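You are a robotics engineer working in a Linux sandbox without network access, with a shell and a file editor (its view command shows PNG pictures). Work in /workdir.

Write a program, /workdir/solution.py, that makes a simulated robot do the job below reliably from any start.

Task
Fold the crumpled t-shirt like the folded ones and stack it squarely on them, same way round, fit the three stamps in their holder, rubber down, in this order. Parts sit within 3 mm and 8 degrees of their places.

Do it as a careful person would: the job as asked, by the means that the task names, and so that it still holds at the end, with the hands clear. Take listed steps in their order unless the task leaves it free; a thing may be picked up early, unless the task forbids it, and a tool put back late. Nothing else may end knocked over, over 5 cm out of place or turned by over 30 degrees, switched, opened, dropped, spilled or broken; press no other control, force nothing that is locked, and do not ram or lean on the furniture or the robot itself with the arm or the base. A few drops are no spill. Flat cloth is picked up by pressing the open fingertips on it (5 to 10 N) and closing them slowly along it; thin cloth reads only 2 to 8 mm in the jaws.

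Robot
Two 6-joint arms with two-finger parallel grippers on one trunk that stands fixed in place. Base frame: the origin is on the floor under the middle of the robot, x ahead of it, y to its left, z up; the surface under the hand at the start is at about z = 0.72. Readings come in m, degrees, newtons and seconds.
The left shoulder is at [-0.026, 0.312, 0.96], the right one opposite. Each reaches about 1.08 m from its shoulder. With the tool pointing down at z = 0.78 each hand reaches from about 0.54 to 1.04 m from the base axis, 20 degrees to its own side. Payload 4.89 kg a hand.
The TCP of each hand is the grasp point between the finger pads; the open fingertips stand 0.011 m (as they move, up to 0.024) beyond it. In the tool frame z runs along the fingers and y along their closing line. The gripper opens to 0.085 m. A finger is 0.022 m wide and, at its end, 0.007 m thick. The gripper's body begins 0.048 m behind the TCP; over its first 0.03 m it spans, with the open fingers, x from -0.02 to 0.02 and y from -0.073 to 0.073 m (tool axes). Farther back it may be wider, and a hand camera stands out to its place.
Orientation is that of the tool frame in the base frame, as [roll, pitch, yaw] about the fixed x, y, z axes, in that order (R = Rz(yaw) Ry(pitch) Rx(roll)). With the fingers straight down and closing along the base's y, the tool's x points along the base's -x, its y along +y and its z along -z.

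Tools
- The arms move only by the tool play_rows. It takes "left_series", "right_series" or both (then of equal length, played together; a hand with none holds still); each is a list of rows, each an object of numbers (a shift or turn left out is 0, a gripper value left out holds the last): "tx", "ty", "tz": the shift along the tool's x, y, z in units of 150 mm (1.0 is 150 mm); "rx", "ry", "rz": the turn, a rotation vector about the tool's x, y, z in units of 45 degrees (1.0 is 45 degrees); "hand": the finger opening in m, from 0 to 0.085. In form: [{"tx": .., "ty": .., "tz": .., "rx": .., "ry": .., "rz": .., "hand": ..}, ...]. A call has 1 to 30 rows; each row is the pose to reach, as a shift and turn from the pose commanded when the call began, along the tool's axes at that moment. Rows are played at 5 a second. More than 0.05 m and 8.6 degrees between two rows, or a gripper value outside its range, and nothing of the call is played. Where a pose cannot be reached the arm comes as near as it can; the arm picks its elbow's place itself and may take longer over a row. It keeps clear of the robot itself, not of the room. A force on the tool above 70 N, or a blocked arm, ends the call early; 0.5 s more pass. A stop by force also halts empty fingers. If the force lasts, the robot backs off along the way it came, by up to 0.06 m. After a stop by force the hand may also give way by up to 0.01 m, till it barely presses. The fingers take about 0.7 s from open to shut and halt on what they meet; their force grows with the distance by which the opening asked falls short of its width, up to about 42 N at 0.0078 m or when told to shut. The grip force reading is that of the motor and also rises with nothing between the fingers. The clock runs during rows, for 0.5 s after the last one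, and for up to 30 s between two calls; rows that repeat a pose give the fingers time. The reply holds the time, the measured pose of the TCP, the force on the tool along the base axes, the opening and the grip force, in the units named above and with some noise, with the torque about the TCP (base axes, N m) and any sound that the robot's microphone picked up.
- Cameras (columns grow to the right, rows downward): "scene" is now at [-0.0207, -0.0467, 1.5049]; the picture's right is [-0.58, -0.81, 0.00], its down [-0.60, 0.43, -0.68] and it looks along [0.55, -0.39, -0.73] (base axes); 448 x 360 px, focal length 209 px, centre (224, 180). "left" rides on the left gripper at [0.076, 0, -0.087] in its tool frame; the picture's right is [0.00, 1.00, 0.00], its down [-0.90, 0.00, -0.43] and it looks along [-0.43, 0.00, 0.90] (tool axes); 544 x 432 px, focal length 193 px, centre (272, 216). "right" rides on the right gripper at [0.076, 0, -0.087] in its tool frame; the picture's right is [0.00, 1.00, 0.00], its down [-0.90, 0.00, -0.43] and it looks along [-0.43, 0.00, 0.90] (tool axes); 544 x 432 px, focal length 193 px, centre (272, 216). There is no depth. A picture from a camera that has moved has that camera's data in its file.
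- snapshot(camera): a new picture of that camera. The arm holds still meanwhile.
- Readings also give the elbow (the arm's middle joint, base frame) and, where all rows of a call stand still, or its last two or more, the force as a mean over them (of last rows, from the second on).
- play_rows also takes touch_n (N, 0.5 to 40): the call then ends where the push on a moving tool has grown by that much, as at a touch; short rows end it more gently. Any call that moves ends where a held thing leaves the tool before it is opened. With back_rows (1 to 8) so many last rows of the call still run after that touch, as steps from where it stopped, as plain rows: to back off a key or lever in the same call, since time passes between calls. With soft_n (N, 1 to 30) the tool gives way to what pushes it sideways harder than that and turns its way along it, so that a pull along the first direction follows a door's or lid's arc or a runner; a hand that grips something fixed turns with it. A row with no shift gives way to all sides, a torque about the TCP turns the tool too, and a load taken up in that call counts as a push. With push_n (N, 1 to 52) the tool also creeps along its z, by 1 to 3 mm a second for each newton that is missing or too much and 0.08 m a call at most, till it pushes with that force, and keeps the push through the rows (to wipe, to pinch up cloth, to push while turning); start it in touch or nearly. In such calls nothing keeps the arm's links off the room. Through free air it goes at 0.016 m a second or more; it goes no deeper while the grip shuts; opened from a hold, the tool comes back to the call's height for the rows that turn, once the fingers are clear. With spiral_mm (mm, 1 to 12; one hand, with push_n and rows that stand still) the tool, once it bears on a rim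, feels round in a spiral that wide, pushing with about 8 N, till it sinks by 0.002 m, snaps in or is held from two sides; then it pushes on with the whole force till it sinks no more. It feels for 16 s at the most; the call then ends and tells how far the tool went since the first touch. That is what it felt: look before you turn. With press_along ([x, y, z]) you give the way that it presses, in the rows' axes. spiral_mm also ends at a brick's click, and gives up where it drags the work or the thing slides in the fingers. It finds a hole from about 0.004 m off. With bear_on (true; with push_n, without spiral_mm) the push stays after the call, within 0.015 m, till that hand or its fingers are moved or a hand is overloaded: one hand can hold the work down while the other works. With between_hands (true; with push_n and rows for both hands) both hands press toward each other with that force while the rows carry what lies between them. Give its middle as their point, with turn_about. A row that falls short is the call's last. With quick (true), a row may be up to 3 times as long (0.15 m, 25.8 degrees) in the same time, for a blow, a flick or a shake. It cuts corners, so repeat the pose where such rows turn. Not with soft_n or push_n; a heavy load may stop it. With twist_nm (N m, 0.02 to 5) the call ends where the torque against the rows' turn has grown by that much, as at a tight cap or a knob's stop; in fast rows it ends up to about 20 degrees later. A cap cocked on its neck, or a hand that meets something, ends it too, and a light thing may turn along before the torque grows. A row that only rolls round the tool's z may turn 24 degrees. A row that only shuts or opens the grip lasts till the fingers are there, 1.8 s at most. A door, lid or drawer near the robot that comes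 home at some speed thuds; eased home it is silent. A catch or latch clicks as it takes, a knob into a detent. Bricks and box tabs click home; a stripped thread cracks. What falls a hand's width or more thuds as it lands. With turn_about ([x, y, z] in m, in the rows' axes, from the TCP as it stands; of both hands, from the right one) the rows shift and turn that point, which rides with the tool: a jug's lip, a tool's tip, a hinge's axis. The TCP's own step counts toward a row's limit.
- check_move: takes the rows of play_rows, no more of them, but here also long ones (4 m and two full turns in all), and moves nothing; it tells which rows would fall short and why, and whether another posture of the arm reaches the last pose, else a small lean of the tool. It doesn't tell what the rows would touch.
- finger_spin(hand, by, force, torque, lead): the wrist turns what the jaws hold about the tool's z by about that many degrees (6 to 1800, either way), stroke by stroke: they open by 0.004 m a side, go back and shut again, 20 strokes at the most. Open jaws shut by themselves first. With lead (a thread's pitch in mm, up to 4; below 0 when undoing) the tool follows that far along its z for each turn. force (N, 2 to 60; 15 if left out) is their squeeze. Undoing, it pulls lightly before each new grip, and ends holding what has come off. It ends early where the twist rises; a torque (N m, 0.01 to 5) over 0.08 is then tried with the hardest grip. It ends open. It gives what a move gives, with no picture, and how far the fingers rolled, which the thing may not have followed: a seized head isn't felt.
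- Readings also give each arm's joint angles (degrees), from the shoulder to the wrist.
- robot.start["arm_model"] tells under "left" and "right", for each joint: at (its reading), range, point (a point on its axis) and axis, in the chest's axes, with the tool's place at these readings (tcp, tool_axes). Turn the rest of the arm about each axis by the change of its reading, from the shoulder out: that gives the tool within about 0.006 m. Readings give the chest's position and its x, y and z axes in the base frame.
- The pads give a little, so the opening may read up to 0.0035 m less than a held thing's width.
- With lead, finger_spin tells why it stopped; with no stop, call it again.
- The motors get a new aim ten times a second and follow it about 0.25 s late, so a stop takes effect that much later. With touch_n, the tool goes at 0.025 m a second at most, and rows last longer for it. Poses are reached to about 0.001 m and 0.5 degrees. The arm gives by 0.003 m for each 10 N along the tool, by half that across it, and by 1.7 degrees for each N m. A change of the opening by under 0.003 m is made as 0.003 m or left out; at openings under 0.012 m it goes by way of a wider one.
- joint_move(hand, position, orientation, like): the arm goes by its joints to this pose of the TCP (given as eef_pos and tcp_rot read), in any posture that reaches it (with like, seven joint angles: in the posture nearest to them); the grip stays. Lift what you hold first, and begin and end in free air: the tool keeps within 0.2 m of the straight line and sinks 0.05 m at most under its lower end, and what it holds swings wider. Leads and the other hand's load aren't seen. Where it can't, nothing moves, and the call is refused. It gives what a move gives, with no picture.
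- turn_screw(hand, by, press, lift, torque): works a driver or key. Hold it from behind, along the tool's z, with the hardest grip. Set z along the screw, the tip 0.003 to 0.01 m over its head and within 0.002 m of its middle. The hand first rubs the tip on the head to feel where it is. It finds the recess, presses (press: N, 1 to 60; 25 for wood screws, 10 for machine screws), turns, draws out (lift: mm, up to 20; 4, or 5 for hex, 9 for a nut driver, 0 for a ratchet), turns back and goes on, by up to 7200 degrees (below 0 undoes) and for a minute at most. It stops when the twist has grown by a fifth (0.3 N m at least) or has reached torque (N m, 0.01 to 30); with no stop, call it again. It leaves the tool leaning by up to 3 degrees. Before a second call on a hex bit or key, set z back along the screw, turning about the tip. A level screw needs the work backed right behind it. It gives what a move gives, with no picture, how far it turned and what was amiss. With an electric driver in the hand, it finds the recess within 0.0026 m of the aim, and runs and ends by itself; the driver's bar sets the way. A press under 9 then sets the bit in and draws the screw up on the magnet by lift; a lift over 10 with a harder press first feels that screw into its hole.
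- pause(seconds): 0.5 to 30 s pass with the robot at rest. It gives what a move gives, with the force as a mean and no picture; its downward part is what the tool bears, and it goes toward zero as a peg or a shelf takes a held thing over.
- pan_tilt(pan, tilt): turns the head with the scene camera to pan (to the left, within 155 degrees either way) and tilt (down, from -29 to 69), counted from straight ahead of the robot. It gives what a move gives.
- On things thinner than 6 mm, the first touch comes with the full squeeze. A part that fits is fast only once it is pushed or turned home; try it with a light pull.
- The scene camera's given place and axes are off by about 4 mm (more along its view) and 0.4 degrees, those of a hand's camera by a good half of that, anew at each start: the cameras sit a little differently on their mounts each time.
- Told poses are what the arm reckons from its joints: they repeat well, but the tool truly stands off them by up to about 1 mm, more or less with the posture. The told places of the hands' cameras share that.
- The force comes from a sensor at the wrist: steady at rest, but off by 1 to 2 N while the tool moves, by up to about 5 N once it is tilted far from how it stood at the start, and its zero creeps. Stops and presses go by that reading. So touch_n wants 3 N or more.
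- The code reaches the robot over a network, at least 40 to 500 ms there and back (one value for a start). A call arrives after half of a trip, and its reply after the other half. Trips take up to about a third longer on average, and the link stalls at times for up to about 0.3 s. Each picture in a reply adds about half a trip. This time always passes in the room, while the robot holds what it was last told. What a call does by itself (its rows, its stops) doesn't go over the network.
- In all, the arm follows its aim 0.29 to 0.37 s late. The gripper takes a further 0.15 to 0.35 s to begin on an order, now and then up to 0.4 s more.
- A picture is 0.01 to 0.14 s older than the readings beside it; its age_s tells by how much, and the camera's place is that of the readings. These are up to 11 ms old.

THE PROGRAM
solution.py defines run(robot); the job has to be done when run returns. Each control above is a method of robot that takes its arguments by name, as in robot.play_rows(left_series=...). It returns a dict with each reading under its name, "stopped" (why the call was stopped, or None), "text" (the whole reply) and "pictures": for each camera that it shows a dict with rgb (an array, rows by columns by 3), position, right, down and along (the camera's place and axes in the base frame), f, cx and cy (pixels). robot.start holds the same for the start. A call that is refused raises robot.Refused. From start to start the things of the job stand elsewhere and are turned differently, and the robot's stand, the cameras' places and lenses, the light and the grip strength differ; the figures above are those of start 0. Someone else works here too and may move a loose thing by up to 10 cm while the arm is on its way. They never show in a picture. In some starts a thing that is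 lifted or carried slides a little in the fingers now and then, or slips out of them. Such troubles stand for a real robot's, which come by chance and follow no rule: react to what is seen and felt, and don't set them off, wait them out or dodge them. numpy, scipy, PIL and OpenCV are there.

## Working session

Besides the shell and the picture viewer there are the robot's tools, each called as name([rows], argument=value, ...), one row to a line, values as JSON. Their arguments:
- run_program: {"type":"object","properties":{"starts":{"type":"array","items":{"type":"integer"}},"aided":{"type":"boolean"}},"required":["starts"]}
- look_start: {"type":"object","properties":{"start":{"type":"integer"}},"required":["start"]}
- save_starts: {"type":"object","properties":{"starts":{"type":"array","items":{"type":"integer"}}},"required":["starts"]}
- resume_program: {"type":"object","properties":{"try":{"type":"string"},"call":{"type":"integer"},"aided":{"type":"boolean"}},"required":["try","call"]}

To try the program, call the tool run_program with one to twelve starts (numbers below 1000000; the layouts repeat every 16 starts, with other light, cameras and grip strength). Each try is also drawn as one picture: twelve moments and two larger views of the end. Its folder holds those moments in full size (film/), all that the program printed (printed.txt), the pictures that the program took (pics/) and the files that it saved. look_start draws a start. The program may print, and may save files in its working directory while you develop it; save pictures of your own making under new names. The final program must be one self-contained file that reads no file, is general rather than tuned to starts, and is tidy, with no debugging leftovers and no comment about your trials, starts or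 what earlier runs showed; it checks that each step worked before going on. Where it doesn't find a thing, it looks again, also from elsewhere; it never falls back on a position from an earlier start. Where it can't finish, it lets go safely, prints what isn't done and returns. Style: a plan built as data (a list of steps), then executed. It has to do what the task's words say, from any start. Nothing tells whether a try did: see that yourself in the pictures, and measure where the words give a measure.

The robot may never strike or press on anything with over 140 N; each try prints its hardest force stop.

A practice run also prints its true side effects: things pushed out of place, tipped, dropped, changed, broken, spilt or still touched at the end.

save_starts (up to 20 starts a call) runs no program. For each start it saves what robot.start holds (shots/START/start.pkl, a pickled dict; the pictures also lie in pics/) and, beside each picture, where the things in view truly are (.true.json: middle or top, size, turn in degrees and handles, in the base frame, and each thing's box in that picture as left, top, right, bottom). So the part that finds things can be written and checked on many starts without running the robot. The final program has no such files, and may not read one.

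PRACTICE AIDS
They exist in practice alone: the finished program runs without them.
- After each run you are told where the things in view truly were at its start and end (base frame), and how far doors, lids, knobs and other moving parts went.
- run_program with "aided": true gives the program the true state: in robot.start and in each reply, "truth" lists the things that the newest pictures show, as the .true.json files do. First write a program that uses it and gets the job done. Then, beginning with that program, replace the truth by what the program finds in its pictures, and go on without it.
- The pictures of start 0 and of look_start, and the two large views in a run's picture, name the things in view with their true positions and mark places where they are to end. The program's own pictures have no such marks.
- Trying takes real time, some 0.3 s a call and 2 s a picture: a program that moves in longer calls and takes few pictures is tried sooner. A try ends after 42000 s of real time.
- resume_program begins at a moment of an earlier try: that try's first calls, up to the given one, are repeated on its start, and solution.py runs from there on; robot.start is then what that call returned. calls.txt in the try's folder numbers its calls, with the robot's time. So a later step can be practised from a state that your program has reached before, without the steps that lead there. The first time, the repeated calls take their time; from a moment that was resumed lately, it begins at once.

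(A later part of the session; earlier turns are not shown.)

```bash
cd /workdir; ls; wc -l src/*; cat dev/build.sh; cat dev/e20.py; cat dev/see.py
```

```text
dev
pics
runs
shots
solution.py
src
start0
tmp
  320 src/a_base.py
  147 src/b_see.py
   95 src/c_parts.py
  178 src/c_shirt.py
  102 src/d_room.py
  242 src/e_ways.py
  133 src/f_worker.py
  109 src/g_find.py
  281 src/h_spread.py
  258 src/i_fold.py
  127 src/j_stamps.py
   46 src/k_plan.py
 2038 total
#!/bin/sh
cd /workdir; cat src/*.py "$@" > solution.py; python -c "import ast;ast.parse(open('solution.py').read())"; wc -l solution.py

CAP=120; REDOS=1
def laid(work): seen(work,'laid',work.pile,PILE_Z)
def patted(work): seen(work,'pats',work.pile,PILE_Z); peek(work)
def again(work):
    log('AGAIN'); global CAP; CAP=min(CAP,(time.time()-T0)/60+32); spread_shirt(work)
names=[s.name for s in PLAN]
PLAN.insert(names.index('check the stack'),Step('see2',patted,needs='stack the shirt on the pile',attempts=1))
PLAN.insert(names.index('square it up'),Step('see1',laid,needs='stack the shirt on the pile',attempts=1))
PLAN.append(Step('again',again,needs='check the stack',attempts=3))

def seen(work,tag,target,z1):
    c=Cloth(work.look(placed(PACKET_MIDDLE,target),0.3,z1+.02,0.19,0.0015)); sh=SPY.true['blue t-shirt']; f=c.packet() or Fit(c,DOUBLED,target)
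    o=unplaced(c.outline,target); log('SEEN',SPY.n,tag,target.round(4).tolist(),z1,'x %.3f %.3f y %.3f %.3f'%(o[:,0].min(),o[:,0].max(),o[:,1].min(),o[:,1].max()),'thick %.0f'%((sh['top_z']-z1)*1000),'share %.2f'%(f.share if f else 0),'fit',unplaced(f.place[:2],target),round(wrap(f.place[2]-target[2]),1),SPY.true['folded blue t-shirt']['centre'],SPY.true['folded blue t-shirt']['yaw'])
    log('   corners',unplaced(np.array(sh['corners'])[:,:2],target).round(3).tolist(),'neck',unplaced(sh['neck'][:2],target),round(sh['neck'][2]-z1,3),'print',c.print and (unplaced(c.print.middle,target),round(wrap(bearing(c.print.collarwards)-target[2]))))
    return c,f
def peek(work):
    ch=[]
    for hand,side,lean in itertools.product(HANDS,(1,-1),(55,45)):
        p=tracks_at([[pose((-.11,-.14*side),.875,90*side,(0,lean*side))]],work.pile)[0,0,0]; p[3]-=360*np.round(roll(hand,p)/360)
        ch.append((min(both_margin(work.room,{hand:p}),.03)+.00001*lean,hand,p))
    m,hand,p=max(ch,key=lambda c:c[0])
    if m>0: work.travel({hand:p},{hand:OPEN}); work.snapshot(hand)
def restore(s):
    import pickle
    st=pickle.load(open(f'/workdir/tmp/state{s}.pkl','rb')); room=object.__new__(globals().get('Room0',Room)); room.__dict__=st['room']|{'grid':ROOM_GRID}
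    return room,st
def resumed(robot,S):
    work=Worker(robot); work.room,st=restore(S); work.balances=st['balances']; work.pile=st['pile']; home=st['home']
    work.shirt_angle=home[2]; work.shirt_near=placed(vec(-.2,0),home); return work
```

```bash
cd /workdir; cat src/a_base.py src/b_see.py src/c_parts.py
```

```text
import contextlib
import itertools
from collections import Counter, namedtuple

import cv2
import numpy as np
from scipy import ndimage
from scipy.spatial import cKDTree
from scipy.spatial.transform import Rotation

HANDS = ("left", "right")
TABLE_Z = 0.72
OPEN, EMPTY_GAP = 0.085, 0.0006


class Setback(Exception):
    """An action did not work out; the scene has to be looked at anew."""


class Spoilt(Setback):
    """What earlier steps had achieved is lost."""


# ---------------------------------------------------------------- geometry

def vec(*numbers):
    return np.array(numbers, float)


def norm(v):
    return np.linalg.norm(v, axis=-1)


def unit(v):
    v = np.asarray(v, float)
    return v / np.maximum(norm(v), 1e-9)[..., None]


def dot(a, b):
    return np.einsum("...i,...i", a, b)[..., None]


def heading(degrees):
    angle = np.radians(degrees)
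    return np.stack([np.cos(angle), np.sin(angle)], -1)


def level(degrees):
    return np.concatenate([heading(degrees), np.zeros(np.shape(degrees) + (1,))], -1)


def bearing(v):
    v = np.asarray(v)
    return np.degrees(np.arctan2(v[..., 1], v[..., 0]))


def wrap(degrees, period=360.0):
    return (degrees + period / 2) % period - period / 2


def turned(points, degrees):
    points = np.asarray(points, float)
    c, s = np.cos(np.radians(degrees)), np.sin(np.radians(degrees))
    x, y = points[..., 0], points[..., 1]
    return np.stack([c * x - s * y, s * x + c * y], -1)


def placed(points, place):
    """Points of a flat thing's own frame in the base frame; place is (x, y, degrees)."""
    place = np.asarray(place, float)
    return turned(points, place[..., 2]) + place[..., :2]


def unplaced(points, place):
    return turned(np.asarray(points) - place[:2], -place[2])


def mirrored(side):
    """The outline that has this side and its mirror image."""
    return np.vstack([side, np.multiply(side[::-1], (1, -1))])


def other(hand):
    return HANDS[hand == "left"]


# ---------------------------------------------------------------- the arms' build
# A pose is (x, y, z, yaw, lean x, lean y). At yaw 0 the fingers close along the base's y;
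# the lean, in degrees, is the way in which they point off the vertical.

SIDE = {"left": 1.0, "right": -1.0}
ARM_FOOT = {hand: vec(0.06, 0.42 * SIDE[hand]) for hand in HANDS}
SHOULDER_Z, UPPER_ARM, FOREARM = 0.96, 0.425, 0.392
WRIST_ASIDE, WRIST_AHEAD, TOOL_LENGTH = 0.134, 0.1, 0.242
STRETCH_LIMIT = 0.80
STRETCH_LEAST = 0.165
ROLL_LIMIT = 163.0
LINK_RADII = vec(0.02, 0.02, 0.037, 0.041, 0.045, 0.045, 0.09, 0.05, 0.097)
TRUNK = np.array([[(0.14, -0.55, 0.785), (0.14, 0.55, 0.785)], [(-0.086, 0, 0.8), (-0.086, 0, 1.5)]])
TRUNK_RADII = vec(0.035, 0.07)


def pose(xy, z, yaw=0.0, lean=(0.0, 0.0)):
    xy, lean = np.asarray(xy, float), np.asarray(lean, float)
    return np.stack(np.broadcast_arrays(xy[..., 0], xy[..., 1], z, yaw, lean[..., 0], lean[..., 1]), -1)


def raised(p, by):
    return p + vec(0, 0, by, 0, 0, 0)


def tool_axes(p):
    tilt = Rotation.from_rotvec([p[5], -p[4], 0], degrees=True)
    return (tilt * Rotation.from_euler("z", p[3], degrees=True)).as_matrix() @ np.diag([-1.0, 1.0, -1.0])


def pointing(p):
    tilt = np.radians(norm(p[..., 4:]))[..., None]
    return np.concatenate([unit(p[..., 4:]) * np.sin(tilt), -np.cos(tilt)], -1)


def fingertip(gap):
    """How far the fingertips stand beyond the TCP at this opening."""
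    return 0.011 + 0.94 * (np.sqrt(0.05715 ** 2 - (gap / 2 - 0.005) ** 2) - 0.0431)


Posture = namedtuple("Posture", "stretch swing joints")


def posture(hand, p):
    """How far the arm is stretched and swung at poses p, and its joints from the TCP to the elbow."""
    along = pointing(p)
    wrist = p[..., :3] - TOOL_LENGTH * along
    out = wrist[..., :2] - ARM_FOOT[hand]
    swing = bearing(out) + SIDE[hand] * np.degrees(np.arcsin(WRIST_ASIDE / np.maximum(norm(out), WRIST_ASIDE)))
    aside = level(swing - 90 * SIDE[hand])
    knuckle = wrist - WRIST_AHEAD * SIDE[hand] * unit(np.cross(aside, along))
    forearm_end = knuckle - WRIST_ASIDE * aside
    shoulder = np.append(ARM_FOOT[hand], SHOULDER_Z)
    stretch = norm(forearm_end - shoulder)
    line = unit(forearm_end - shoulder)
    ahead = np.minimum((stretch ** 2 + UPPER_ARM ** 2 - FOREARM ** 2) / (2 * stretch), UPPER_ARM)[..., None]
    elbow = shoulder + ahead * line + np.sqrt(UPPER_ARM ** 2 - ahead ** 2) * SIDE[hand] * np.cross(aside, line)
    return Posture(stretch, swing, np.stack([p[..., :3], wrist, knuckle, forearm_end, elbow], -2))


def within_reach(hand, p):
    """The poses p, leaning outwards or inwards as far as it takes to reach them."""
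    p = np.array(p, float)
    outwards, most = unit(p[..., :2] - ARM_FOOT[hand]), np.interp(p[..., 2], (0.77, 0.8, 1.05), (35, 55, 80))
    for _ in range(24):
        stretch, lean = posture(hand, p).stretch, np.sum(p[..., 4:] * outwards, -1)
        far, near = (stretch > STRETCH_LIMIT - 0.01) & (lean < most), (stretch < STRETCH_LEAST + 0.015) & (lean > -25)
        if not np.any(far | near):
            break
        p[..., 4:] += outwards * (5.0 * far - 5.0 * near)[..., None]
    return p


def reach_to(points):
    """The distance of points from the foot of the nearer arm."""
    return np.min([norm(points - foot) for foot in ARM_FOOT.values()], 0)


def roll(hand, p):
    """The last joint's turn from the middle of its range."""
    return p[..., 3] - posture(hand, p).swing


def arm_links(hand, p):
    """The ends of capsules that cover the arm, from the jaws and the camera to the shoulder."""
    _, swing, joints = posture(hand, p)
    tcp, wrist, knuckle, forearm_end, elbow = np.moveaxis(joints, -2, 0)
    along, aside, back = pointing(p), level(swing - 90 * SIDE[hand]), level(p[..., 3] + 180)
    back = unit(back - along * dot(back, along))
    jaws, lens, across = tcp - 0.03 * along, tcp - 0.1 * along, 0.05 * np.cross(along, back)
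    shoulder = np.broadcast_to(np.append(ARM_FOOT[hand], SHOULDER_Z), tcp.shape)
    ends = [(jaws - across, jaws + across), (lens, lens + 0.075 * back), (tcp - 0.09 * along, wrist - 0.04 * along),
            (wrist, knuckle), (knuckle, forearm_end), (forearm_end, elbow), (elbow, elbow + 0.16 * aside),
            (elbow + 0.144 * aside, shoulder + 0.144 * aside), (shoulder + 0.135 * aside, shoulder)]
    return np.stack([np.stack(pair, -2) for pair in ends], -3)


def capsules_apart(first, first_radii, second, second_radii):
    """The least gap between two sets of capsules."""
    (a, a_end), (b, b_end) = np.moveaxis(first[..., None, :, :], -2, 0), np.moveaxis(second[..., None, :, :, :], -2, 0)
    u, v, w = a_end - a, b_end - b, a - b
    uu, vv, uv, uw, vw = dot(u, u), dot(v, v), dot(u, v), dot(u, w), dot(v, w)
    s = np.clip((uv * vw - vv * uw) / (uu * vv - uv ** 2 + 1e-12), 0, 1)
    t = np.clip((uv * s + vw) / vv, 0, 1)
    s = np.clip((uv * t - uw) / uu, 0, 1)
    return (norm(w + s * u - t * v) - first_radii[:, None] - second_radii).min((-1, -2))


def arms_apart(left, right):
    return capsules_apart(arm_links("left", left), LINK_RADII, arm_links("right", right), LINK_RADII) - 0.021


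def clear_of_itself(links):
    """The gap of an arm to the trunk, and of its hand to its own upper arm."""
    trunk = capsules_apart(links[..., :7, :, :], LINK_RADII[:7], TRUNK, TRUNK_RADII)
    own = capsules_apart(links[..., :3, :, :], LINK_RADII[:3], links[..., 7:, :, :], LINK_RADII[7:])
    return np.minimum(trunk, own) - 0.008


# ---------------------------------------------------------------- moving

ROW_TIME = 0.2
FAST, BRISK, GENTLE = 0.55, 0.35, 0.2

Leg = namedtuple("Leg", "poses speed gaps", defaults=(FAST, {}))


def grip_leg(hands, gap):
    return Leg({}, gaps={hand: gap for hand in hands})


class Arms:
    """Plays legs of motion, given as poses in the base frame, and keeps the newest readings."""

    def __init__(self, robot):
        self.robot = robot
        self.readings = robot.start
        self.balances = {}

    def call(self, control, **arguments):
        try:
            reply = getattr(self.robot, control)(**arguments)
        except self.robot.Refused as refusal:
            raise Setback(f"{control} was refused: {refusal}") from refusal
        if "left_eef_pos" in reply:
            self.readings = reply
        return reply

    def snapshot(self, camera):
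        return {**self.call("snapshot", camera=camera)["pictures"][camera], "balance": self.balances.get(camera, 0)}

    def gap(self, hand):
        return self.readings[hand + "_finger_gap"]

    def holds(self, hand):
        return self.gap(hand) > EMPTY_GAP and self.readings[hand + "_grasp_force"] > 1.5

    def force(self, hand):
        return vec(*self.readings[hand + "_contact_force"])

    def pose(self, hand):
        position = self.readings[hand + "_eef_pos"]
        axes = Rotation.from_euler("xyz", self.readings[hand + "_tcp_rot"], degrees=True).as_matrix()
        lean = unit(axes[:2, 2]) * np.degrees(np.arctan2(norm(axes[:2, 2]), -axes[2, 2]))
        upright = Rotation.from_rotvec([-lean[1], lean[0], 0], degrees=True).as_matrix() @ axes
        p = pose(position[:2], position[2], bearing(-upright[:2, 0]), lean)
        p[3] += wrap(roll(hand, p)) - roll(hand, p)
        return p

    def aim(self, hand):
        """The pose that the hand is told to hold: where it is, plus what the arm gives under a push."""
        push = self.force(hand)[2]
        return raised(self.pose(hand), -0.0003 * push if push > 3 else 0.0)

    def rows(self, legs, quick):
        """The legs as rows for each hand; motion eases in and out wherever the hands rest."""
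        hands = [hand for hand in HANDS if any(hand in leg.poses or hand in leg.gaps for leg in legs)]
        first = np.array([self.aim(hand) for hand in hands])
        here, stations = first, []
        for moving, group in itertools.groupby(legs, lambda leg: bool(leg.poses)):
            group = list(group)
            if not moving:
                stations += [(here, leg.gaps) for leg in group]
                continue
            knots, times = [here], [0.0]
            for leg in group:
                here = np.array([leg.poses.get(hand, p) for hand, p in zip(hands, here)])
                change = here - knots[-1]
                turn = (abs(change[:, 3]) + norm(change[:, 4:])).max() / (110.0 if quick else 40.0)
                times.append(times[-1] + max(norm(change[:, :3]).max() / leg.speed, turn, 1e-3))
                knots.append(here)
            paces = np.ones(int(np.ceil(times[-1] / ROW_TIME + 1.1)))
            paces[0], paces[-1] = 0.55, 0.35
            for time in np.cumsum(paces) / paces.sum() * times[-1]:
                i = min(np.searchsorted(times, time), len(group)) - 1
                share = (time - times[i]) / (times[i + 1] - times[i])
                gaps = {hand: gap for leg in group[:i + 1] for hand, gap in leg.gaps.items()}
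                stations.append((knots[i] + share * (knots[i + 1] - knots[i]), gaps))
        series = {}
        for k, hand in enumerate(hands):
            axes = tool_axes(first[k])
            series[hand + "_series"] = []
            for poses, gaps in stations:
                shift = axes.T @ (poses[k, :3] - first[k, :3]) / 0.15
                turn = Rotation.from_matrix(axes.T @ tool_axes(poses[k])).as_rotvec(degrees=True) / 45
                row = dict(zip(("tx", "ty", "tz", "rx", "ry", "rz"), np.round([*shift, *turn], 6).tolist()))
                if hand in gaps:
                    row["hand"] = float(gaps[hand])
                series[hand + "_series"].append(row)
        return series

    def play(self, *legs, **options):
        """Plays the legs in one call where they fit into one, and returns the last reply."""
        series = self.rows(legs, quick=not options)
        count = len(next(iter(series.values())))
        if count > 30:
            if len(legs) == 1:
                halfway = {hand: (self.pose(hand) + p) / 2 for hand, p in legs[0].poses.items()}
                legs = (legs[0]._replace(poses=halfway), legs[0])
            reply = self.play(*legs[:len(legs) // 2], **options)
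            return reply if cut_short(reply) else self.play(*legs[len(legs) // 2:], **options)
        if not options and any(long_rows(rows) for rows in series.values()):
            options = {"quick": True}
        return self.call("play_rows", **series, **options)


def long_rows(rows):
    steps = np.diff([[0.0] * 6] + [list(row.values())[:6] for row in rows], axis=0)
    return norm(steps[:, :3]).max() * 0.15 > 0.049 or norm(steps[:, 3:]).max() * 45 > 8.4


def cut_short(reply):
    return bool(reply["stopped"]) or "out of reach" in reply["text"]


# ---------------------------------------------------------------- seeing

SHIRT_TINT = vec(-0.305, 0, 0.075)


class Grid:
    """A square-celled map of the table's plane: rows run along x, columns along y."""

    def __init__(self, low, high, cell):
        self.low, self.cell = np.asarray(low, float), cell
        axes = [np.arange(a, b, cell) for a, b in zip(low, high)]
        self.points = np.stack(np.meshgrid(*axes, indexing="ij"), -1)

    def read(self, values, points, outside=0.0):
        index = np.moveaxis((np.asarray(points) - self.low) / self.cell, -1, 0)
        found = ndimage.map_coordinates(np.asarray(values, np.float32), index.reshape(2, -1), order=1, cval=outside)
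        return found.reshape(index.shape[1:])

    def depth(self, mask):
        """Distance to the mask's border: positive inside, negative outside."""
        inside, outside = (cv2.distanceTransform(m.astype(np.uint8), cv2.DIST_L2, 5) for m in (mask, ~mask))
        return (np.minimum(inside, 1e4) - np.minimum(outside, 1e4) + np.where(mask, -0.5, 0.5)) * self.cell

    def grown(self, mask, by):
        return self.depth(mask) > -by

    def opened(self, mask, by):
        return mask & self.grown(self.depth(mask) > by, by + self.cell)

    def closed(self, mask, by):
        return ~self.opened(~mask, by)

    def ring(self, mask, inner, outer):
        return abs(self.depth(mask) + (inner + outer) / 2) < (outer - inner) / 2

    def inside(self, corners):
        cells = np.round((corners - self.low) / self.cell).astype(np.int32)
        return cv2.fillPoly(np.zeros(self.points.shape[:2], np.uint8), [cells[:, ::-1].copy()], 1) > 0

    def area(self, mask):
        return mask.sum() * self.cell ** 2

    def outline(self, mask, spacing=0.004):
        contours, _ = cv2.findContours(mask.astype(np.uint8), cv2.RETR_EXTERNAL, cv2.CHAIN_APPROX_NONE)
        ring = max(contours, key=cv2.contourArea)[:, 0, ::-1] * self.cell + self.low
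        points, normals = resampled(ndimage.gaussian_filter1d(ring, 1.0, axis=0, mode="wrap"), spacing)
        return points + normals * self.cell / 2, normals


def resampled(ring, spacing):
    """Evenly spaced points round a closed line, anticlockwise, and their outward normals."""
    following = np.roll(ring, -1, axis=0)
    if np.sum(ring[:, 0] * following[:, 1] - ring[:, 1] * following[:, 0]) < 0:
        ring = ring[::-1]
    ring = np.vstack([ring, ring[:1]])
    run = np.append(0, np.cumsum(norm(np.diff(ring, axis=0))))
    at = np.linspace(0, run[-1], max(8, int(run[-1] / spacing)), endpoint=False)
    points = np.stack([np.interp(at, run, ring[:, k]) for k in (0, 1)], -1)
    return points, turned(unit(np.roll(points, -1, axis=0) - np.roll(points, 1, axis=0)), -90)


def project(picture, xy, z):
    offset = np.concatenate([xy, np.broadcast_to(z, xy.shape[:-1])[..., None]], -1) - picture["position"]
    depth = np.maximum(offset @ picture["along"], 1e-4)
    return (picture["cx"] - 0.5 + picture["f"] * (offset @ picture["right"]) / depth,
            picture["cy"] - 0.5 + picture["f"] * (offset @ picture["down"]) / depth)


class View:
    """A picture laid on one level, as if seen from straight above. A hand's gap masks its fingers."""

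    def __init__(self, picture, grid, z, gap=None):
        self.picture, self.grid, self.z = picture, grid, z
        self.u, self.v = u, v = project(picture, grid.points, z)
        rows, columns = picture["rgb"].shape[:2]
        self.seen = (u > 1) & (v > 1) & (u < columns - 2) & (v < rows - 2)
        if gap is not None:
            aside, below = abs(u - picture["cx"]) / picture["f"], (v - picture["cy"]) / picture["f"]
            finger = 4.0 * gap - 0.05
            self.seen &= ~((below > 0.05) & (aside > finger) & (aside < finger + 0.37))
            self.seen &= ~((below > 0.31) & (aside > finger)) & (below < 0.62)
        self.rgb = self.laid(cv2.GaussianBlur(np.asarray(picture["rgb"], np.float32), (0, 0), 0.6))
        red, green, blue = np.moveaxis(np.log(self.rgb + 4) + np.float32(picture.get("balance", 0)), -1, 0)
        self.light, self.red_blue, self.red_green, self.green_blue = green, red - blue, red - green, green - blue

    def laid(self, image):
        return cv2.remap(image, self.u.astype(np.float32), self.v.astype(np.float32), cv2.INTER_LINEAR)

    def blue(self):
        return self.seen & (self.red_blue < -0.17) & (self.green_blue < 0.07)

    def red(self):
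        return self.seen & (self.red_green > 0.45) & (self.green_blue < 0.35)

    def green(self):
        return self.seen & (self.red_green < -0.08) & (self.green_blue > 0.16)

    def yellow(self):
        return self.seen & (self.green_blue - 1.5 * self.red_green > 0.3) & (self.red_green > -0.05)

    def orange(self):
        glaring = (self.rgb[..., 0] > 250) & (self.red_green > 0.25) & (self.red_blue > 0.65)
        return self.seen & (glaring | (self.red_green > 0.3) & (self.green_blue > 0.42) & (self.red_blue > 0.88))

    def wooden(self):
        return self.seen & (self.red_blue > 0.47)

    def plain(self):
        """Wide, even stretches that are neither cloth, nor floor, nor the robot's dark base."""
        shades = cv2.GaussianBlur(np.log(np.asarray(self.picture["rgb"], np.float32) + 10), (0, 0), 1.5)
        shades = np.dstack([shades[..., 1], 1.5 * (shades[..., 0] - shades[..., 2])])
        slope = np.sqrt(np.sum(np.square(np.gradient(shades, axis=(0, 1))), (0, 3)))
        even = self.seen & (self.laid(slope) < 0.015) & ~self.blue() & ~self.wooden()
        even &= self.light > np.percentile(np.append(self.light[self.seen], 0), 90) - 0.85
        return joined(blobs(self.grid, self.grid.opened(even, 0.012), 0.03), self.grid)


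def colour_balance(views):
    """What has to be added to one camera's log colours to give the shirts in its views their usual tint."""
    tints = np.vstack([np.dstack([view.red_green, 0 * view.light, -view.green_blue])[view.grid.opened(view.blue(), 0.02)]
                       for view in views])
    return np.clip(SHIRT_TINT - np.median(tints, 0), -0.1, 0.1) if len(tints) > 150 else np.zeros(3)


def blobs(grid, mask, least_area=0.0):
    """The mask's connected parts, the largest first."""
    labels, _ = ndimage.label(mask)
    areas = np.bincount(labels.ravel())[1:] * grid.cell ** 2
    return [labels == i + 1 for i in np.argsort(-areas) if areas[i] >= least_area]


def joined(pieces, grid):
    return sum(pieces, np.zeros(grid.points.shape[:2], bool))


def hull(mask):
    filled = np.zeros(mask.shape, np.uint8)
    if mask.any():
        cv2.fillConvexPoly(filled, cv2.convexHull(np.int32(np.argwhere(mask)[:, ::-1])), 1)
    return filled > 0


def box_round(points):
    """The place of the smallest rectangle round the points, with its x along the short side."""
    middle, size, angle = cv2.minAreaRect(np.float32(points * 1000))
    return vec(*np.divide(middle, 1000), angle + 90 * (size[0] > size[1]))


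# ---------------------------------------------------------------- the stamps and their holder
# The holder's own x runs across it. A stamp's own x lies the same way when it sits in its pocket.

def rectangle(length, width):
    return resampled(np.array([(1, 1), (-1, 1), (-1, -1), (1, -1)]) * (length / 2, width / 2), 0.002)


def circle(width):
    return resampled(heading(np.arange(0, 360, 5)) * width / 2, 0.002)


Stamp = namedtuple("Stamp", "name mark shape widths symmetry pocket")
STAMPS = (Stamp("square", View.red, rectangle(0.044, 0.044), {0: 0.044, 90: 0.044}, 90, vec(0, 0.075)),
          Stamp("round", View.yellow, circle(0.048), dict.fromkeys(range(0, 180, 15), 0.048), 15, vec(0, -0.005)),
          Stamp("oblong", View.green, rectangle(0.056, 0.03), {0: 0.03, 90: 0.056}, 180, vec(0, -0.08)))
STAMP_HEIGHT = 0.032
HOLDER_SIZE = vec(0.0755, 0.2235)
RIM_Z, POCKET_Z = 0.733, 0.7255


def aligned(shape, grid, mask, place, reaches=(0.015, 0.01, 0.006, 0.004, 0.003, 0.002, 0.002)):
    """The shape moved onto the mask's outline: its place, its scale and the share of it that fits."""
    own, own_normals = shape
    outline, outline_normals = grid.outline(mask, 0.001)
    tree = cKDTree(np.hstack([outline, 0.004 * outline_normals]))
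    place, scale = np.array(place, float), 1.0
    for reach in reaches:
        arms, normals = turned(own * scale, place[2]), turned(own_normals, place[2])
        distance, index = tree.query(np.hstack([place[:2] + arms, 0.004 * normals]))
        weights = np.maximum(1 - (distance / reach) ** 2, 0)
        misses = np.sum((outline[index] - place[:2] - arms) * normals, -1)
        slopes = np.column_stack([normals, np.sum(turned(arms, 90) * normals, -1), np.sum(arms * normals, -1)])
        weighted = slopes.T * weights
        step = np.linalg.solve(weighted @ slopes + np.diag([0.1, 0.1, 1e-3, 2e-3]), weighted @ misses)
        place += vec(*step[:2], np.degrees(step[2]))
        scale *= 1 + step[3]
    return place, scale, np.mean(distance < 0.002)


def holder_in(view, near):
    """The holder's place, either way round."""
    grid = view.grid
    pieces = blobs(grid, grid.opened(view.orange(), 0.002), 0.002)
    if pieces:
        core = min(pieces, key=lambda piece: norm(grid.points[piece] - near).min())
        table = np.median(view.red_blue[grid.ring(core, 0.015, 0.04) & view.seen])
        tinted = view.seen & (view.red_blue > 0.6 * table + 0.4 * np.median(view.red_blue[core]))
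        mask = max(blobs(grid, grid.opened(tinted, 0.002)), key=lambda piece: (piece & core).sum())
        guesses = [box_round(grid.points[part]) for part in (mask, core)]
        place, scale, share = max((aligned(rectangle(*HOLDER_SIZE), grid, mask, guess) for guess in guesses),
                                  key=lambda fit: fit[2])
        if share > 0.6 and abs(scale - 1) < 0.05:
            return place
    raise Setback("the holder is not in view")


def pockets_matched(view, place):
    """The holder's place, turned the way round in which the pockets' rims lie on edges in the picture."""
    shades = cv2.GaussianBlur(view.light, (0, 0), 2.0)
    edges = np.hypot(*np.gradient(shades))
    rims = np.vstack([stamp.shape[0] + 0.001 * stamp.shape[1] + stamp.pocket for stamp in STAMPS])
    return max((place, place + (0, 0, 180)), key=lambda way: np.sqrt(view.grid.read(edges, placed(rims, way))).mean())


def marks_in(view, stamp):
    """The places where the stamp's mark shows on wood."""
    grid, wood = view.grid, view.wooden() & ~view.red() & ~view.orange()
    marks = blobs(grid, grid.opened(stamp.mark(view), 0.001), 0.00004)[:20]
    return [grid.points[mark].mean(0) for mark in marks
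            if grid.area(mark) < 0.0012 and wood[grid.ring(mark, 0.003, 0.007)].mean() > 0.6]


def mark_near(view, stamp, near, within):
    for mark in marks_in(view, stamp):
        if norm(mark - near) < within:
            return mark
    raise Setback(f"the {stamp.name} stamp is not where it was seen")


def stamp_in(view, stamp, near):
    """The stamp's place, from the outline of its top."""
    grid, middle = view.grid, mark_near(view, stamp, near, 0.04)
    distance, mark = norm(grid.points - middle), stamp.mark(view)
    wood = (distance < 0.019) & ~grid.grown(mark, 0.002) & view.wooden()
    top = view.seen & (view.red_blue > np.median(view.red_blue[wood]) - 0.22)
    top &= view.red_green < np.median(view.red_green[wood]) + 0.13
    top = ndimage.binary_fill_holes(top | grid.grown(mark & (distance < 0.018), 0.001) | (distance < 0.01))
    top = min(blobs(grid, grid.opened(top & (distance < 0.042), 0.003)), key=lambda piece: distance[piece].min())
    fits = [aligned(stamp.shape, grid, top, (*middle, angle)) for angle in range(0, stamp.symmetry, 30)]
    place, scale, share = max(fits, key=lambda fit: fit[2])
    if share < 0.5 or abs(scale - 1) > 0.12:
        raise Setback(f"the {stamp.name} stamp's outline is unclear")
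    return place
```

```bash
cd /workdir; cat src/c_shirt.py src/d_room.py
```

```text
# ---------------------------------------------------------------- the shirt
# The shirt's own frame: the origin is the top of the collar, and x points from the hem to the collar.

SHIRT_LENGTH, SHIRT_AREA = 0.425, 0.138
PACKET_LENGTH, PACKET_WIDTH = 0.215, 0.184
PACKET_MIDDLE, PRINT_X = vec(-PACKET_LENGTH / 2, 0), -0.144
NECKLINE = [(-0.012, 0.0), (-0.009, 0.025), (0.0, 0.048), (-0.012, 0.056)]
OPEN_SIDE = NECKLINE + [(-0.046, 0.133), (-0.105, 0.238), (-0.196, 0.197), (-0.18, 0.155), (-SHIRT_LENGTH, 0.148)]
FOLDED_SIDE = NECKLINE + [(-0.028, PACKET_WIDTH / 2), (-SHIRT_LENGTH, 0.085)]
SLANTED_SIDE = FOLDED_SIDE[:-1] + OPEN_SIDE[-1:]
PACKET_SIDE = FOLDED_SIDE[:-1] + [(-PACKET_LENGTH, 0.088)]
DOUBLED_SIDE = [(-0.004, 0.0), (-0.004, 0.06), (-0.012, 0.09), (-0.2, PACKET_WIDTH / 2)]


def pattern(left, right, keep=lambda x, y: x < 1):
    """Points and normals of the outline with these two sides, or of the part of it that is kept."""
    points, normals = resampled(np.vstack([left, np.multiply(right[:0:-1], (1, -1))]), 0.008)
    return points[keep(*points.T)], normals[keep(*points.T)]


def sleeveless(x, y):
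    return (x < -0.22) | (abs(y) < 0.115)


FLAT = pattern(OPEN_SIDE, OPEN_SIDE)
HEM = pattern(OPEN_SIDE, OPEN_SIDE, lambda x, y: x < -0.32)
SHOULDERS = pattern(OPEN_SIDE, OPEN_SIDE, lambda x, y: (x > -0.07) & (abs(y) < 0.16))
CUFF = pattern(OPEN_SIDE, OPEN_SIDE, lambda x, y: (y > 0.165) & (0.91 * y - 0.41 * x > 0.228))
BODY = pattern(OPEN_SIDE, OPEN_SIDE, sleeveless)
HALF_OPEN = pattern(FOLDED_SIDE, OPEN_SIDE, sleeveless)
STRIP = pattern(FOLDED_SIDE, FOLDED_SIDE)
STAGES = {1: (BODY, pattern(SLANTED_SIDE, OPEN_SIDE, sleeveless), HALF_OPEN),
          -1: (HALF_OPEN, pattern(FOLDED_SIDE, SLANTED_SIDE), STRIP)}
FAR_SIDE = {1: pattern(OPEN_SIDE, OPEN_SIDE, lambda x, y: sleeveless(x, y) & (y < 0.06)),
            -1: pattern(FOLDED_SIDE, FOLDED_SIDE, lambda x, y: y > -0.06)}
PACKET = pattern(PACKET_SIDE, PACKET_SIDE)
DOUBLED = pattern(DOUBLED_SIDE, DOUBLED_SIDE)
FOLD_END = pattern(DOUBLED_SIDE, DOUBLED_SIDE, lambda x, y: x < -0.14)

Print = namedtuple("Print", "middle collarwards")


def rigid_fit(own, found, weights):
    a, b = (np.average(points, axis=0, weights=weights) for points in (own, found))
    moments = ((own - a) * weights[:, None]).T @ (found - b)
    angle = np.degrees(np.arctan2(moments[0, 1] - moments[1, 0], np.trace(moments)))
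    return vec(*(b - turned(a, angle)), angle)


def nearness(a, b):
    return np.exp(-norm(a[:, None] - b[None]) ** 2 / (2 * 0.08 ** 2))


class Fit:
    """A pattern laid on the cloth's outline, and bent a little to follow it."""

    def __init__(self, cloth, shape, place):
        tree = cKDTree(np.hstack([cloth.outline, 0.02 * cloth.normals]))
        self.place, self.own = np.array(place, float), shape[0]
        self.pull = np.zeros_like(self.own)
        kernel = nearness(self.own, self.own)
        for reach, bend in [(0.035, False)] * 3 + [(0.022, False)] * 4 + [(0.025, True)] * 4 + [(0.017, True)] * 3:
            normals = turned(shape[1], self.place[2])
            distance, index = tree.query(np.hstack([self.at(self.own), 0.02 * normals]))
            weights = np.maximum(1 - (distance / reach) ** 2, 0) + 1e-6
            if bend:
                misses = cloth.outline[index] - placed(self.own, self.place)
                self.pull = np.linalg.solve(kernel + np.diag(0.7 / weights), misses)
            else:
                self.place = rigid_fit(self.own, cloth.outline[index], weights)
        self.share = np.mean(np.clip(2 - distance / 0.007, 0, 1))

    def bend(self):
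        return norm(self.at(self.own) - placed(self.own, self.place)).max()

    def at(self, own):
        own = np.asarray(own, float)
        return placed(own, self.place) + (nearness(own.reshape(-1, 2), self.own) @ self.pull).reshape(own.shape)


class Cloth:
    """The largest piece of blue cloth in a view, with its print."""

    def __init__(self, view, ignore=False):
        self.view, self.grid = view, view.grid
        grid = self.grid
        pieces = blobs(grid, grid.opened(view.blue() & ~np.asarray(ignore), 0.003), 0.008)
        if not pieces:
            raise Setback("the shirt is not in view")
        self.print, printed = self.find_print(pieces[0])
        self.mask = ndimage.binary_fill_holes(blobs(grid, pieces[0] | printed)[0])
        self.points, self.area = grid.points[self.mask], grid.area(self.mask)
        self.middle = self.points.mean(0)
        self.outline, self.normals = grid.outline(self.mask)
        self.whole = grid.area(grid.grown(self.mask, 0.005) & ~view.seen) < 0.0002

    def find_print(self, blue):
        """The print (heart, flower and leaf in a row), if its heart shows, and the cells that it covers."""
        grid, view = self.grid, self.view
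        hearts = blobs(grid, hull(blue) & grid.grown(blue, 0.03) & view.red(), 0.0003)
        if not hearts:
            return None, np.zeros_like(blue)
        heart = grid.points[hearts[0]].mean(0)
        marks = ndimage.binary_fill_holes(grid.closed(blue | hearts[0], 0.06)) & ~blue & view.seen
        marks &= norm(grid.points - heart) < 0.125
        marks &= grid.grown(grid.opened(marks, 0.004), 0.006)
        beside = marks & ~grid.grown(hearts[0], 0.005) & (view.green() | (norm(grid.points - heart) < 0.08))
        if grid.area(beside) < 0.0002:
            return None, marks
        across = unit(grid.points[beside].mean(0) - heart)
        return Print(heart + 0.049 * across, turned(across, 90)), marks

    def find(self, shape, angles=range(-180, 180, 5)):
        """The best fit of a pattern anywhere on the outline."""
        own, own_angles = shape[0], bearing(shape[1])
        centre, cell = own.mean(0), 0.008
        low, guesses = self.middle - 0.5, []
        for angle in angles:
            i, j = np.nonzero(abs(wrap(bearing(self.normals)[:, None] - own_angles - angle)) < 15)
            spots = self.outline[i] - turned(own[j] - centre, angle)
            hits = np.zeros((126, 126, len(own)), bool)
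            hits[(*np.clip((spots - low) / cell, 0, 125).astype(int).T, j)] = True
            votes = ndimage.maximum_filter(hits, (2, 2, 1)).sum(-1)
            peak = np.unravel_index(votes.argmax(), votes.shape)
            guesses.append((votes.max(), vec(*(low + cell * np.array(peak) - turned(centre, angle)), angle)))
        guesses.sort(key=lambda guess: -guess[0])
        return max((Fit(self, shape, place) for _, place in guesses[:12]), key=lambda fit: fit.share)

    def packet(self):
        """The fit of the folded shirt's outline, print up, or None."""
        if self.print:
            origin = self.print.middle - PRINT_X * self.print.collarwards
            return Fit(self, PACKET, (*origin, bearing(self.print.collarwards)))

    def tips(self):
        """The points of the outline that stand out from the cloth's bulk, the farthest out first."""
        depth = self.grid.depth(self.mask)
        out = -self.grid.read(self.grid.depth(depth > 0.6 * depth.max()), self.outline)
        peaks = np.flatnonzero(out == ndimage.maximum_filter1d(out, 15, mode="wrap"))
        return self.outline[peaks[np.argsort(-out[peaks])]]

    def ends(self):
        """The two ends of a drawn-out shirt along one side, the collar's if the print shows; the heart's end first."""
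        spans = norm(self.outline[:, None] - self.outline)
        ends = self.outline[list(np.unravel_index(spans.argmax(), spans.shape))]
        aside = turned(unit(ends[0] - ends[1]), 90)
        aside *= np.sign(aside @ (self.print.collarwards if self.print else vec(1, 0)))
        return self.outline[[np.argmax(self.outline @ (turned(aside, way) + 0.6 * aside)) for way in (90, -90)]]

    def slack_edge(self):
        """The narrow tip of a shirt pulled into a triangle, and the direction of the straight edge that leaves it."""
        tip, far = sorted(self.ends(), key=lambda end: np.sum(norm(self.points - end) < 0.12))
        i = norm(self.outline - tip).argmin()
        edges = [self.outline[(i + way * np.arange(12, 56)) % len(self.outline)] for way in (1, -1)]
        edge = min(edges, key=lambda points: unit(points[-1] - points[0]) @ unit(far - tip))
        along = unit(edge[-1] - edge[0])
        straight = np.ptp(edge @ turned(along, 90)) < 0.016
        return (tip, along) if straight and 0.15 < along @ unit(far - tip) < 0.88 else None

    def creased(self, place, low, high):
        """The share of a box, given in the shirt's own frame, that shows creases."""
        own = unplaced(self.grid.points, place)
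        fine, coarse = (cv2.GaussianBlur(self.view.light, (0, 0), size / self.grid.cell) for size in (0.003, 0.014))
        return np.mean(abs(fine - coarse)[((low < own) & (own < high)).all(-1)] > 0.04)

    def edge(self, near, inwards, within=0.03):
        """Where the cloth begins on the line through near."""
        line = near + np.arange(-within, within, 0.001)[:, None] * inwards
        on = self.grid.read(self.mask, line) > 0.5
        return line[np.argmax(on)] if on.any() and not on[0] else near

    def nearest(self, point):
        return self.outline[norm(self.outline - point).argmin()]

    def inwards(self, point):
        return unit(self.points[norm(self.points - point) < 0.045].mean(0) - point)


# ---------------------------------------------------------------- the room

ROOM_GRID = Grid((0.1, -1.3), (1.3, 1.3), 0.008)
TALL_Z = 1.0
PILE_Z = 0.762


class Room:
    """Where the tables are clear, where tall things stand and where shirts and the holder may lie."""

    def __init__(self, views):
        self.grid = grid = ROOM_GRID
        plain, seen = [view.plain() for view in views], sum(view.seen for view in views)

        def agreed(colour):
            return sum(colour(view) for view in views) >= np.maximum(1, 0.55 * seen)

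        self.table = grid.opened(grid.grown(sum(plain) >= np.clip(seen, 1, 2), 0.021), 0.04)
        self.shirts = self.on_table(grid.closed(agreed(View.blue), 0.02), 0.01)
        self.holders = self.on_table(grid.closed(agreed(View.orange), 0.01), 0.004)
        shirts, holders = joined(self.shirts, grid), joined(self.holders, grid)
        bare = [mask & self.table | view.blue() & grid.grown(shirts, 0.05) for view, mask in zip(views, plain)]
        tall = self.tall(views, bare) & ~grid.grown(shirts | holders, 0.075)
        self.tall_distance = -grid.depth(joined(blobs(grid, tall, 0.007), grid))
        self.litter = agreed(View.wooden) & ~grid.grown(shirts, 0.01)
        self.clear = self.vacant = self.clear_depth = None
        self.chance = np.random.default_rng(0)

    def on_table(self, mask, least_area):
        pieces = [ndimage.binary_fill_holes(piece) for piece in blobs(self.grid, mask, least_area)]
        return [piece for piece in pieces if self.table[self.grid.ring(piece, 0.03, 0.12)].mean() > 0.15]

    def tall(self, views, bare):
        """Places behind clear table over which no camera sees through to bare table."""
        grid, solid = self.grid, np.zeros_like(self.table)
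        for z in np.arange(0.86, TALL_Z, 0.02):
            through = np.zeros_like(solid)
            for view, mask in zip(views, bare):
                eye = vec(*view.picture["position"])
                behind = eye[:2] + (grid.points - eye[:2]) * (eye[2] - TABLE_Z) / (eye[2] - z)
                through |= grid.read(grid.grown(mask, 0.015), behind) > 0.5
            solid |= ~through
        nearer = [grid.points - unit(grid.points) * step for step in np.arange(0.05, 0.4, 0.05)]
        return grid.opened(solid & ~self.table & (grid.read(self.table, nearer).max(0) > 0.5), 0.012)

    def settle(self, pile, heap):
        """Counts the table under the crumpled shirt as clear, but not that round the pile and small things."""
        grid = self.grid
        table = self.table | grid.grown(heap, 0.07) & hull(self.table & grid.grown(heap, 0.2))
        self.clear = table & ~grid.grown(pile | self.litter, 0.015)
        self.vacant = grid.closed(table, 0.08) & ~grid.grown(pile | joined(self.holders, grid), 0.02)
        self.clear_depth = grid.depth(self.clear)

    def note(self, taken=(), put=()):
        """Notes the spots from which stamps are taken, and those where stamps are put."""
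        for spot in taken:
            self.clear |= self.vacant & (norm(self.grid.points - spot) < 0.075)
        for spot in put:
            self.clear &= norm(self.grid.points - spot) > 0.04
        self.clear_depth = self.grid.depth(self.clear)

    def middle(self, piece):
        return self.grid.points[piece].mean(0)

    def tall_distance_at(self, points):
        return np.maximum(self.grid.read(self.tall_distance, points, 1.0), 0)

    def clearance(self, points):
        return self.grid.read(self.clear_depth, points, -1.0)

    def margins(self, shape, places):
        """How far a flat shape keeps within clear table at each place."""
        middle = (np.min(shape, 0) + np.max(shape, 0)) / 2
        rings = [resampled(middle + (shape - middle) * size, 0.04)[0] for size in (1.0, 0.8, 0.6, 0.4, 0.15)]
        return self.clearance(placed(np.vstack(rings), places[:, None])).min(-1)

    def places(self, shape, count, angles=np.arange(-180, 180, 10.0)):
        """Places at which a flat shape lies on clear table, and its margin at each."""
        spots = self.grid.points[::2, ::2][self.clear_depth[::2, ::2] > 0.08]
        spots = spots[np.max([norm(spots - foot) for foot in ARM_FOOT.values()], 0) < 1.0]
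        if not len(spots):
            raise Setback("no clear table is within reach")
        origins = spots[:, None] - turned((np.min(shape, 0) + np.max(shape, 0)) / 2, angles)
        places = np.dstack([origins, np.broadcast_to(angles, origins.shape[:2])]).reshape(-1, 3)
        margins, scatter = self.margins(shape, places), self.chance.uniform(0, 0.03, len(places))
        best = fitting(margins)
        best = best[np.argsort(-np.minimum(margins, 0.03)[best] - scatter[best])[:count]]
        return places[best], margins[best]


def fitting(margins):
    """The indices of the positive margins, or of the widest ones where there are hardly any such."""
    return np.flatnonzero(margins > min(0.0, margins.max() - 0.012))


def varied(places, margins, count):
    """The indices of the places with the widest margins, with no more of one angle than is worth it."""
    order = np.argsort(-margins)
    ranks = np.tril(abs(places[order, 2][:, None] - places[order, 2]) < 5).sum(1)
    return order[np.argsort(0.15 * ranks / count - margins[order])[:count]]
```

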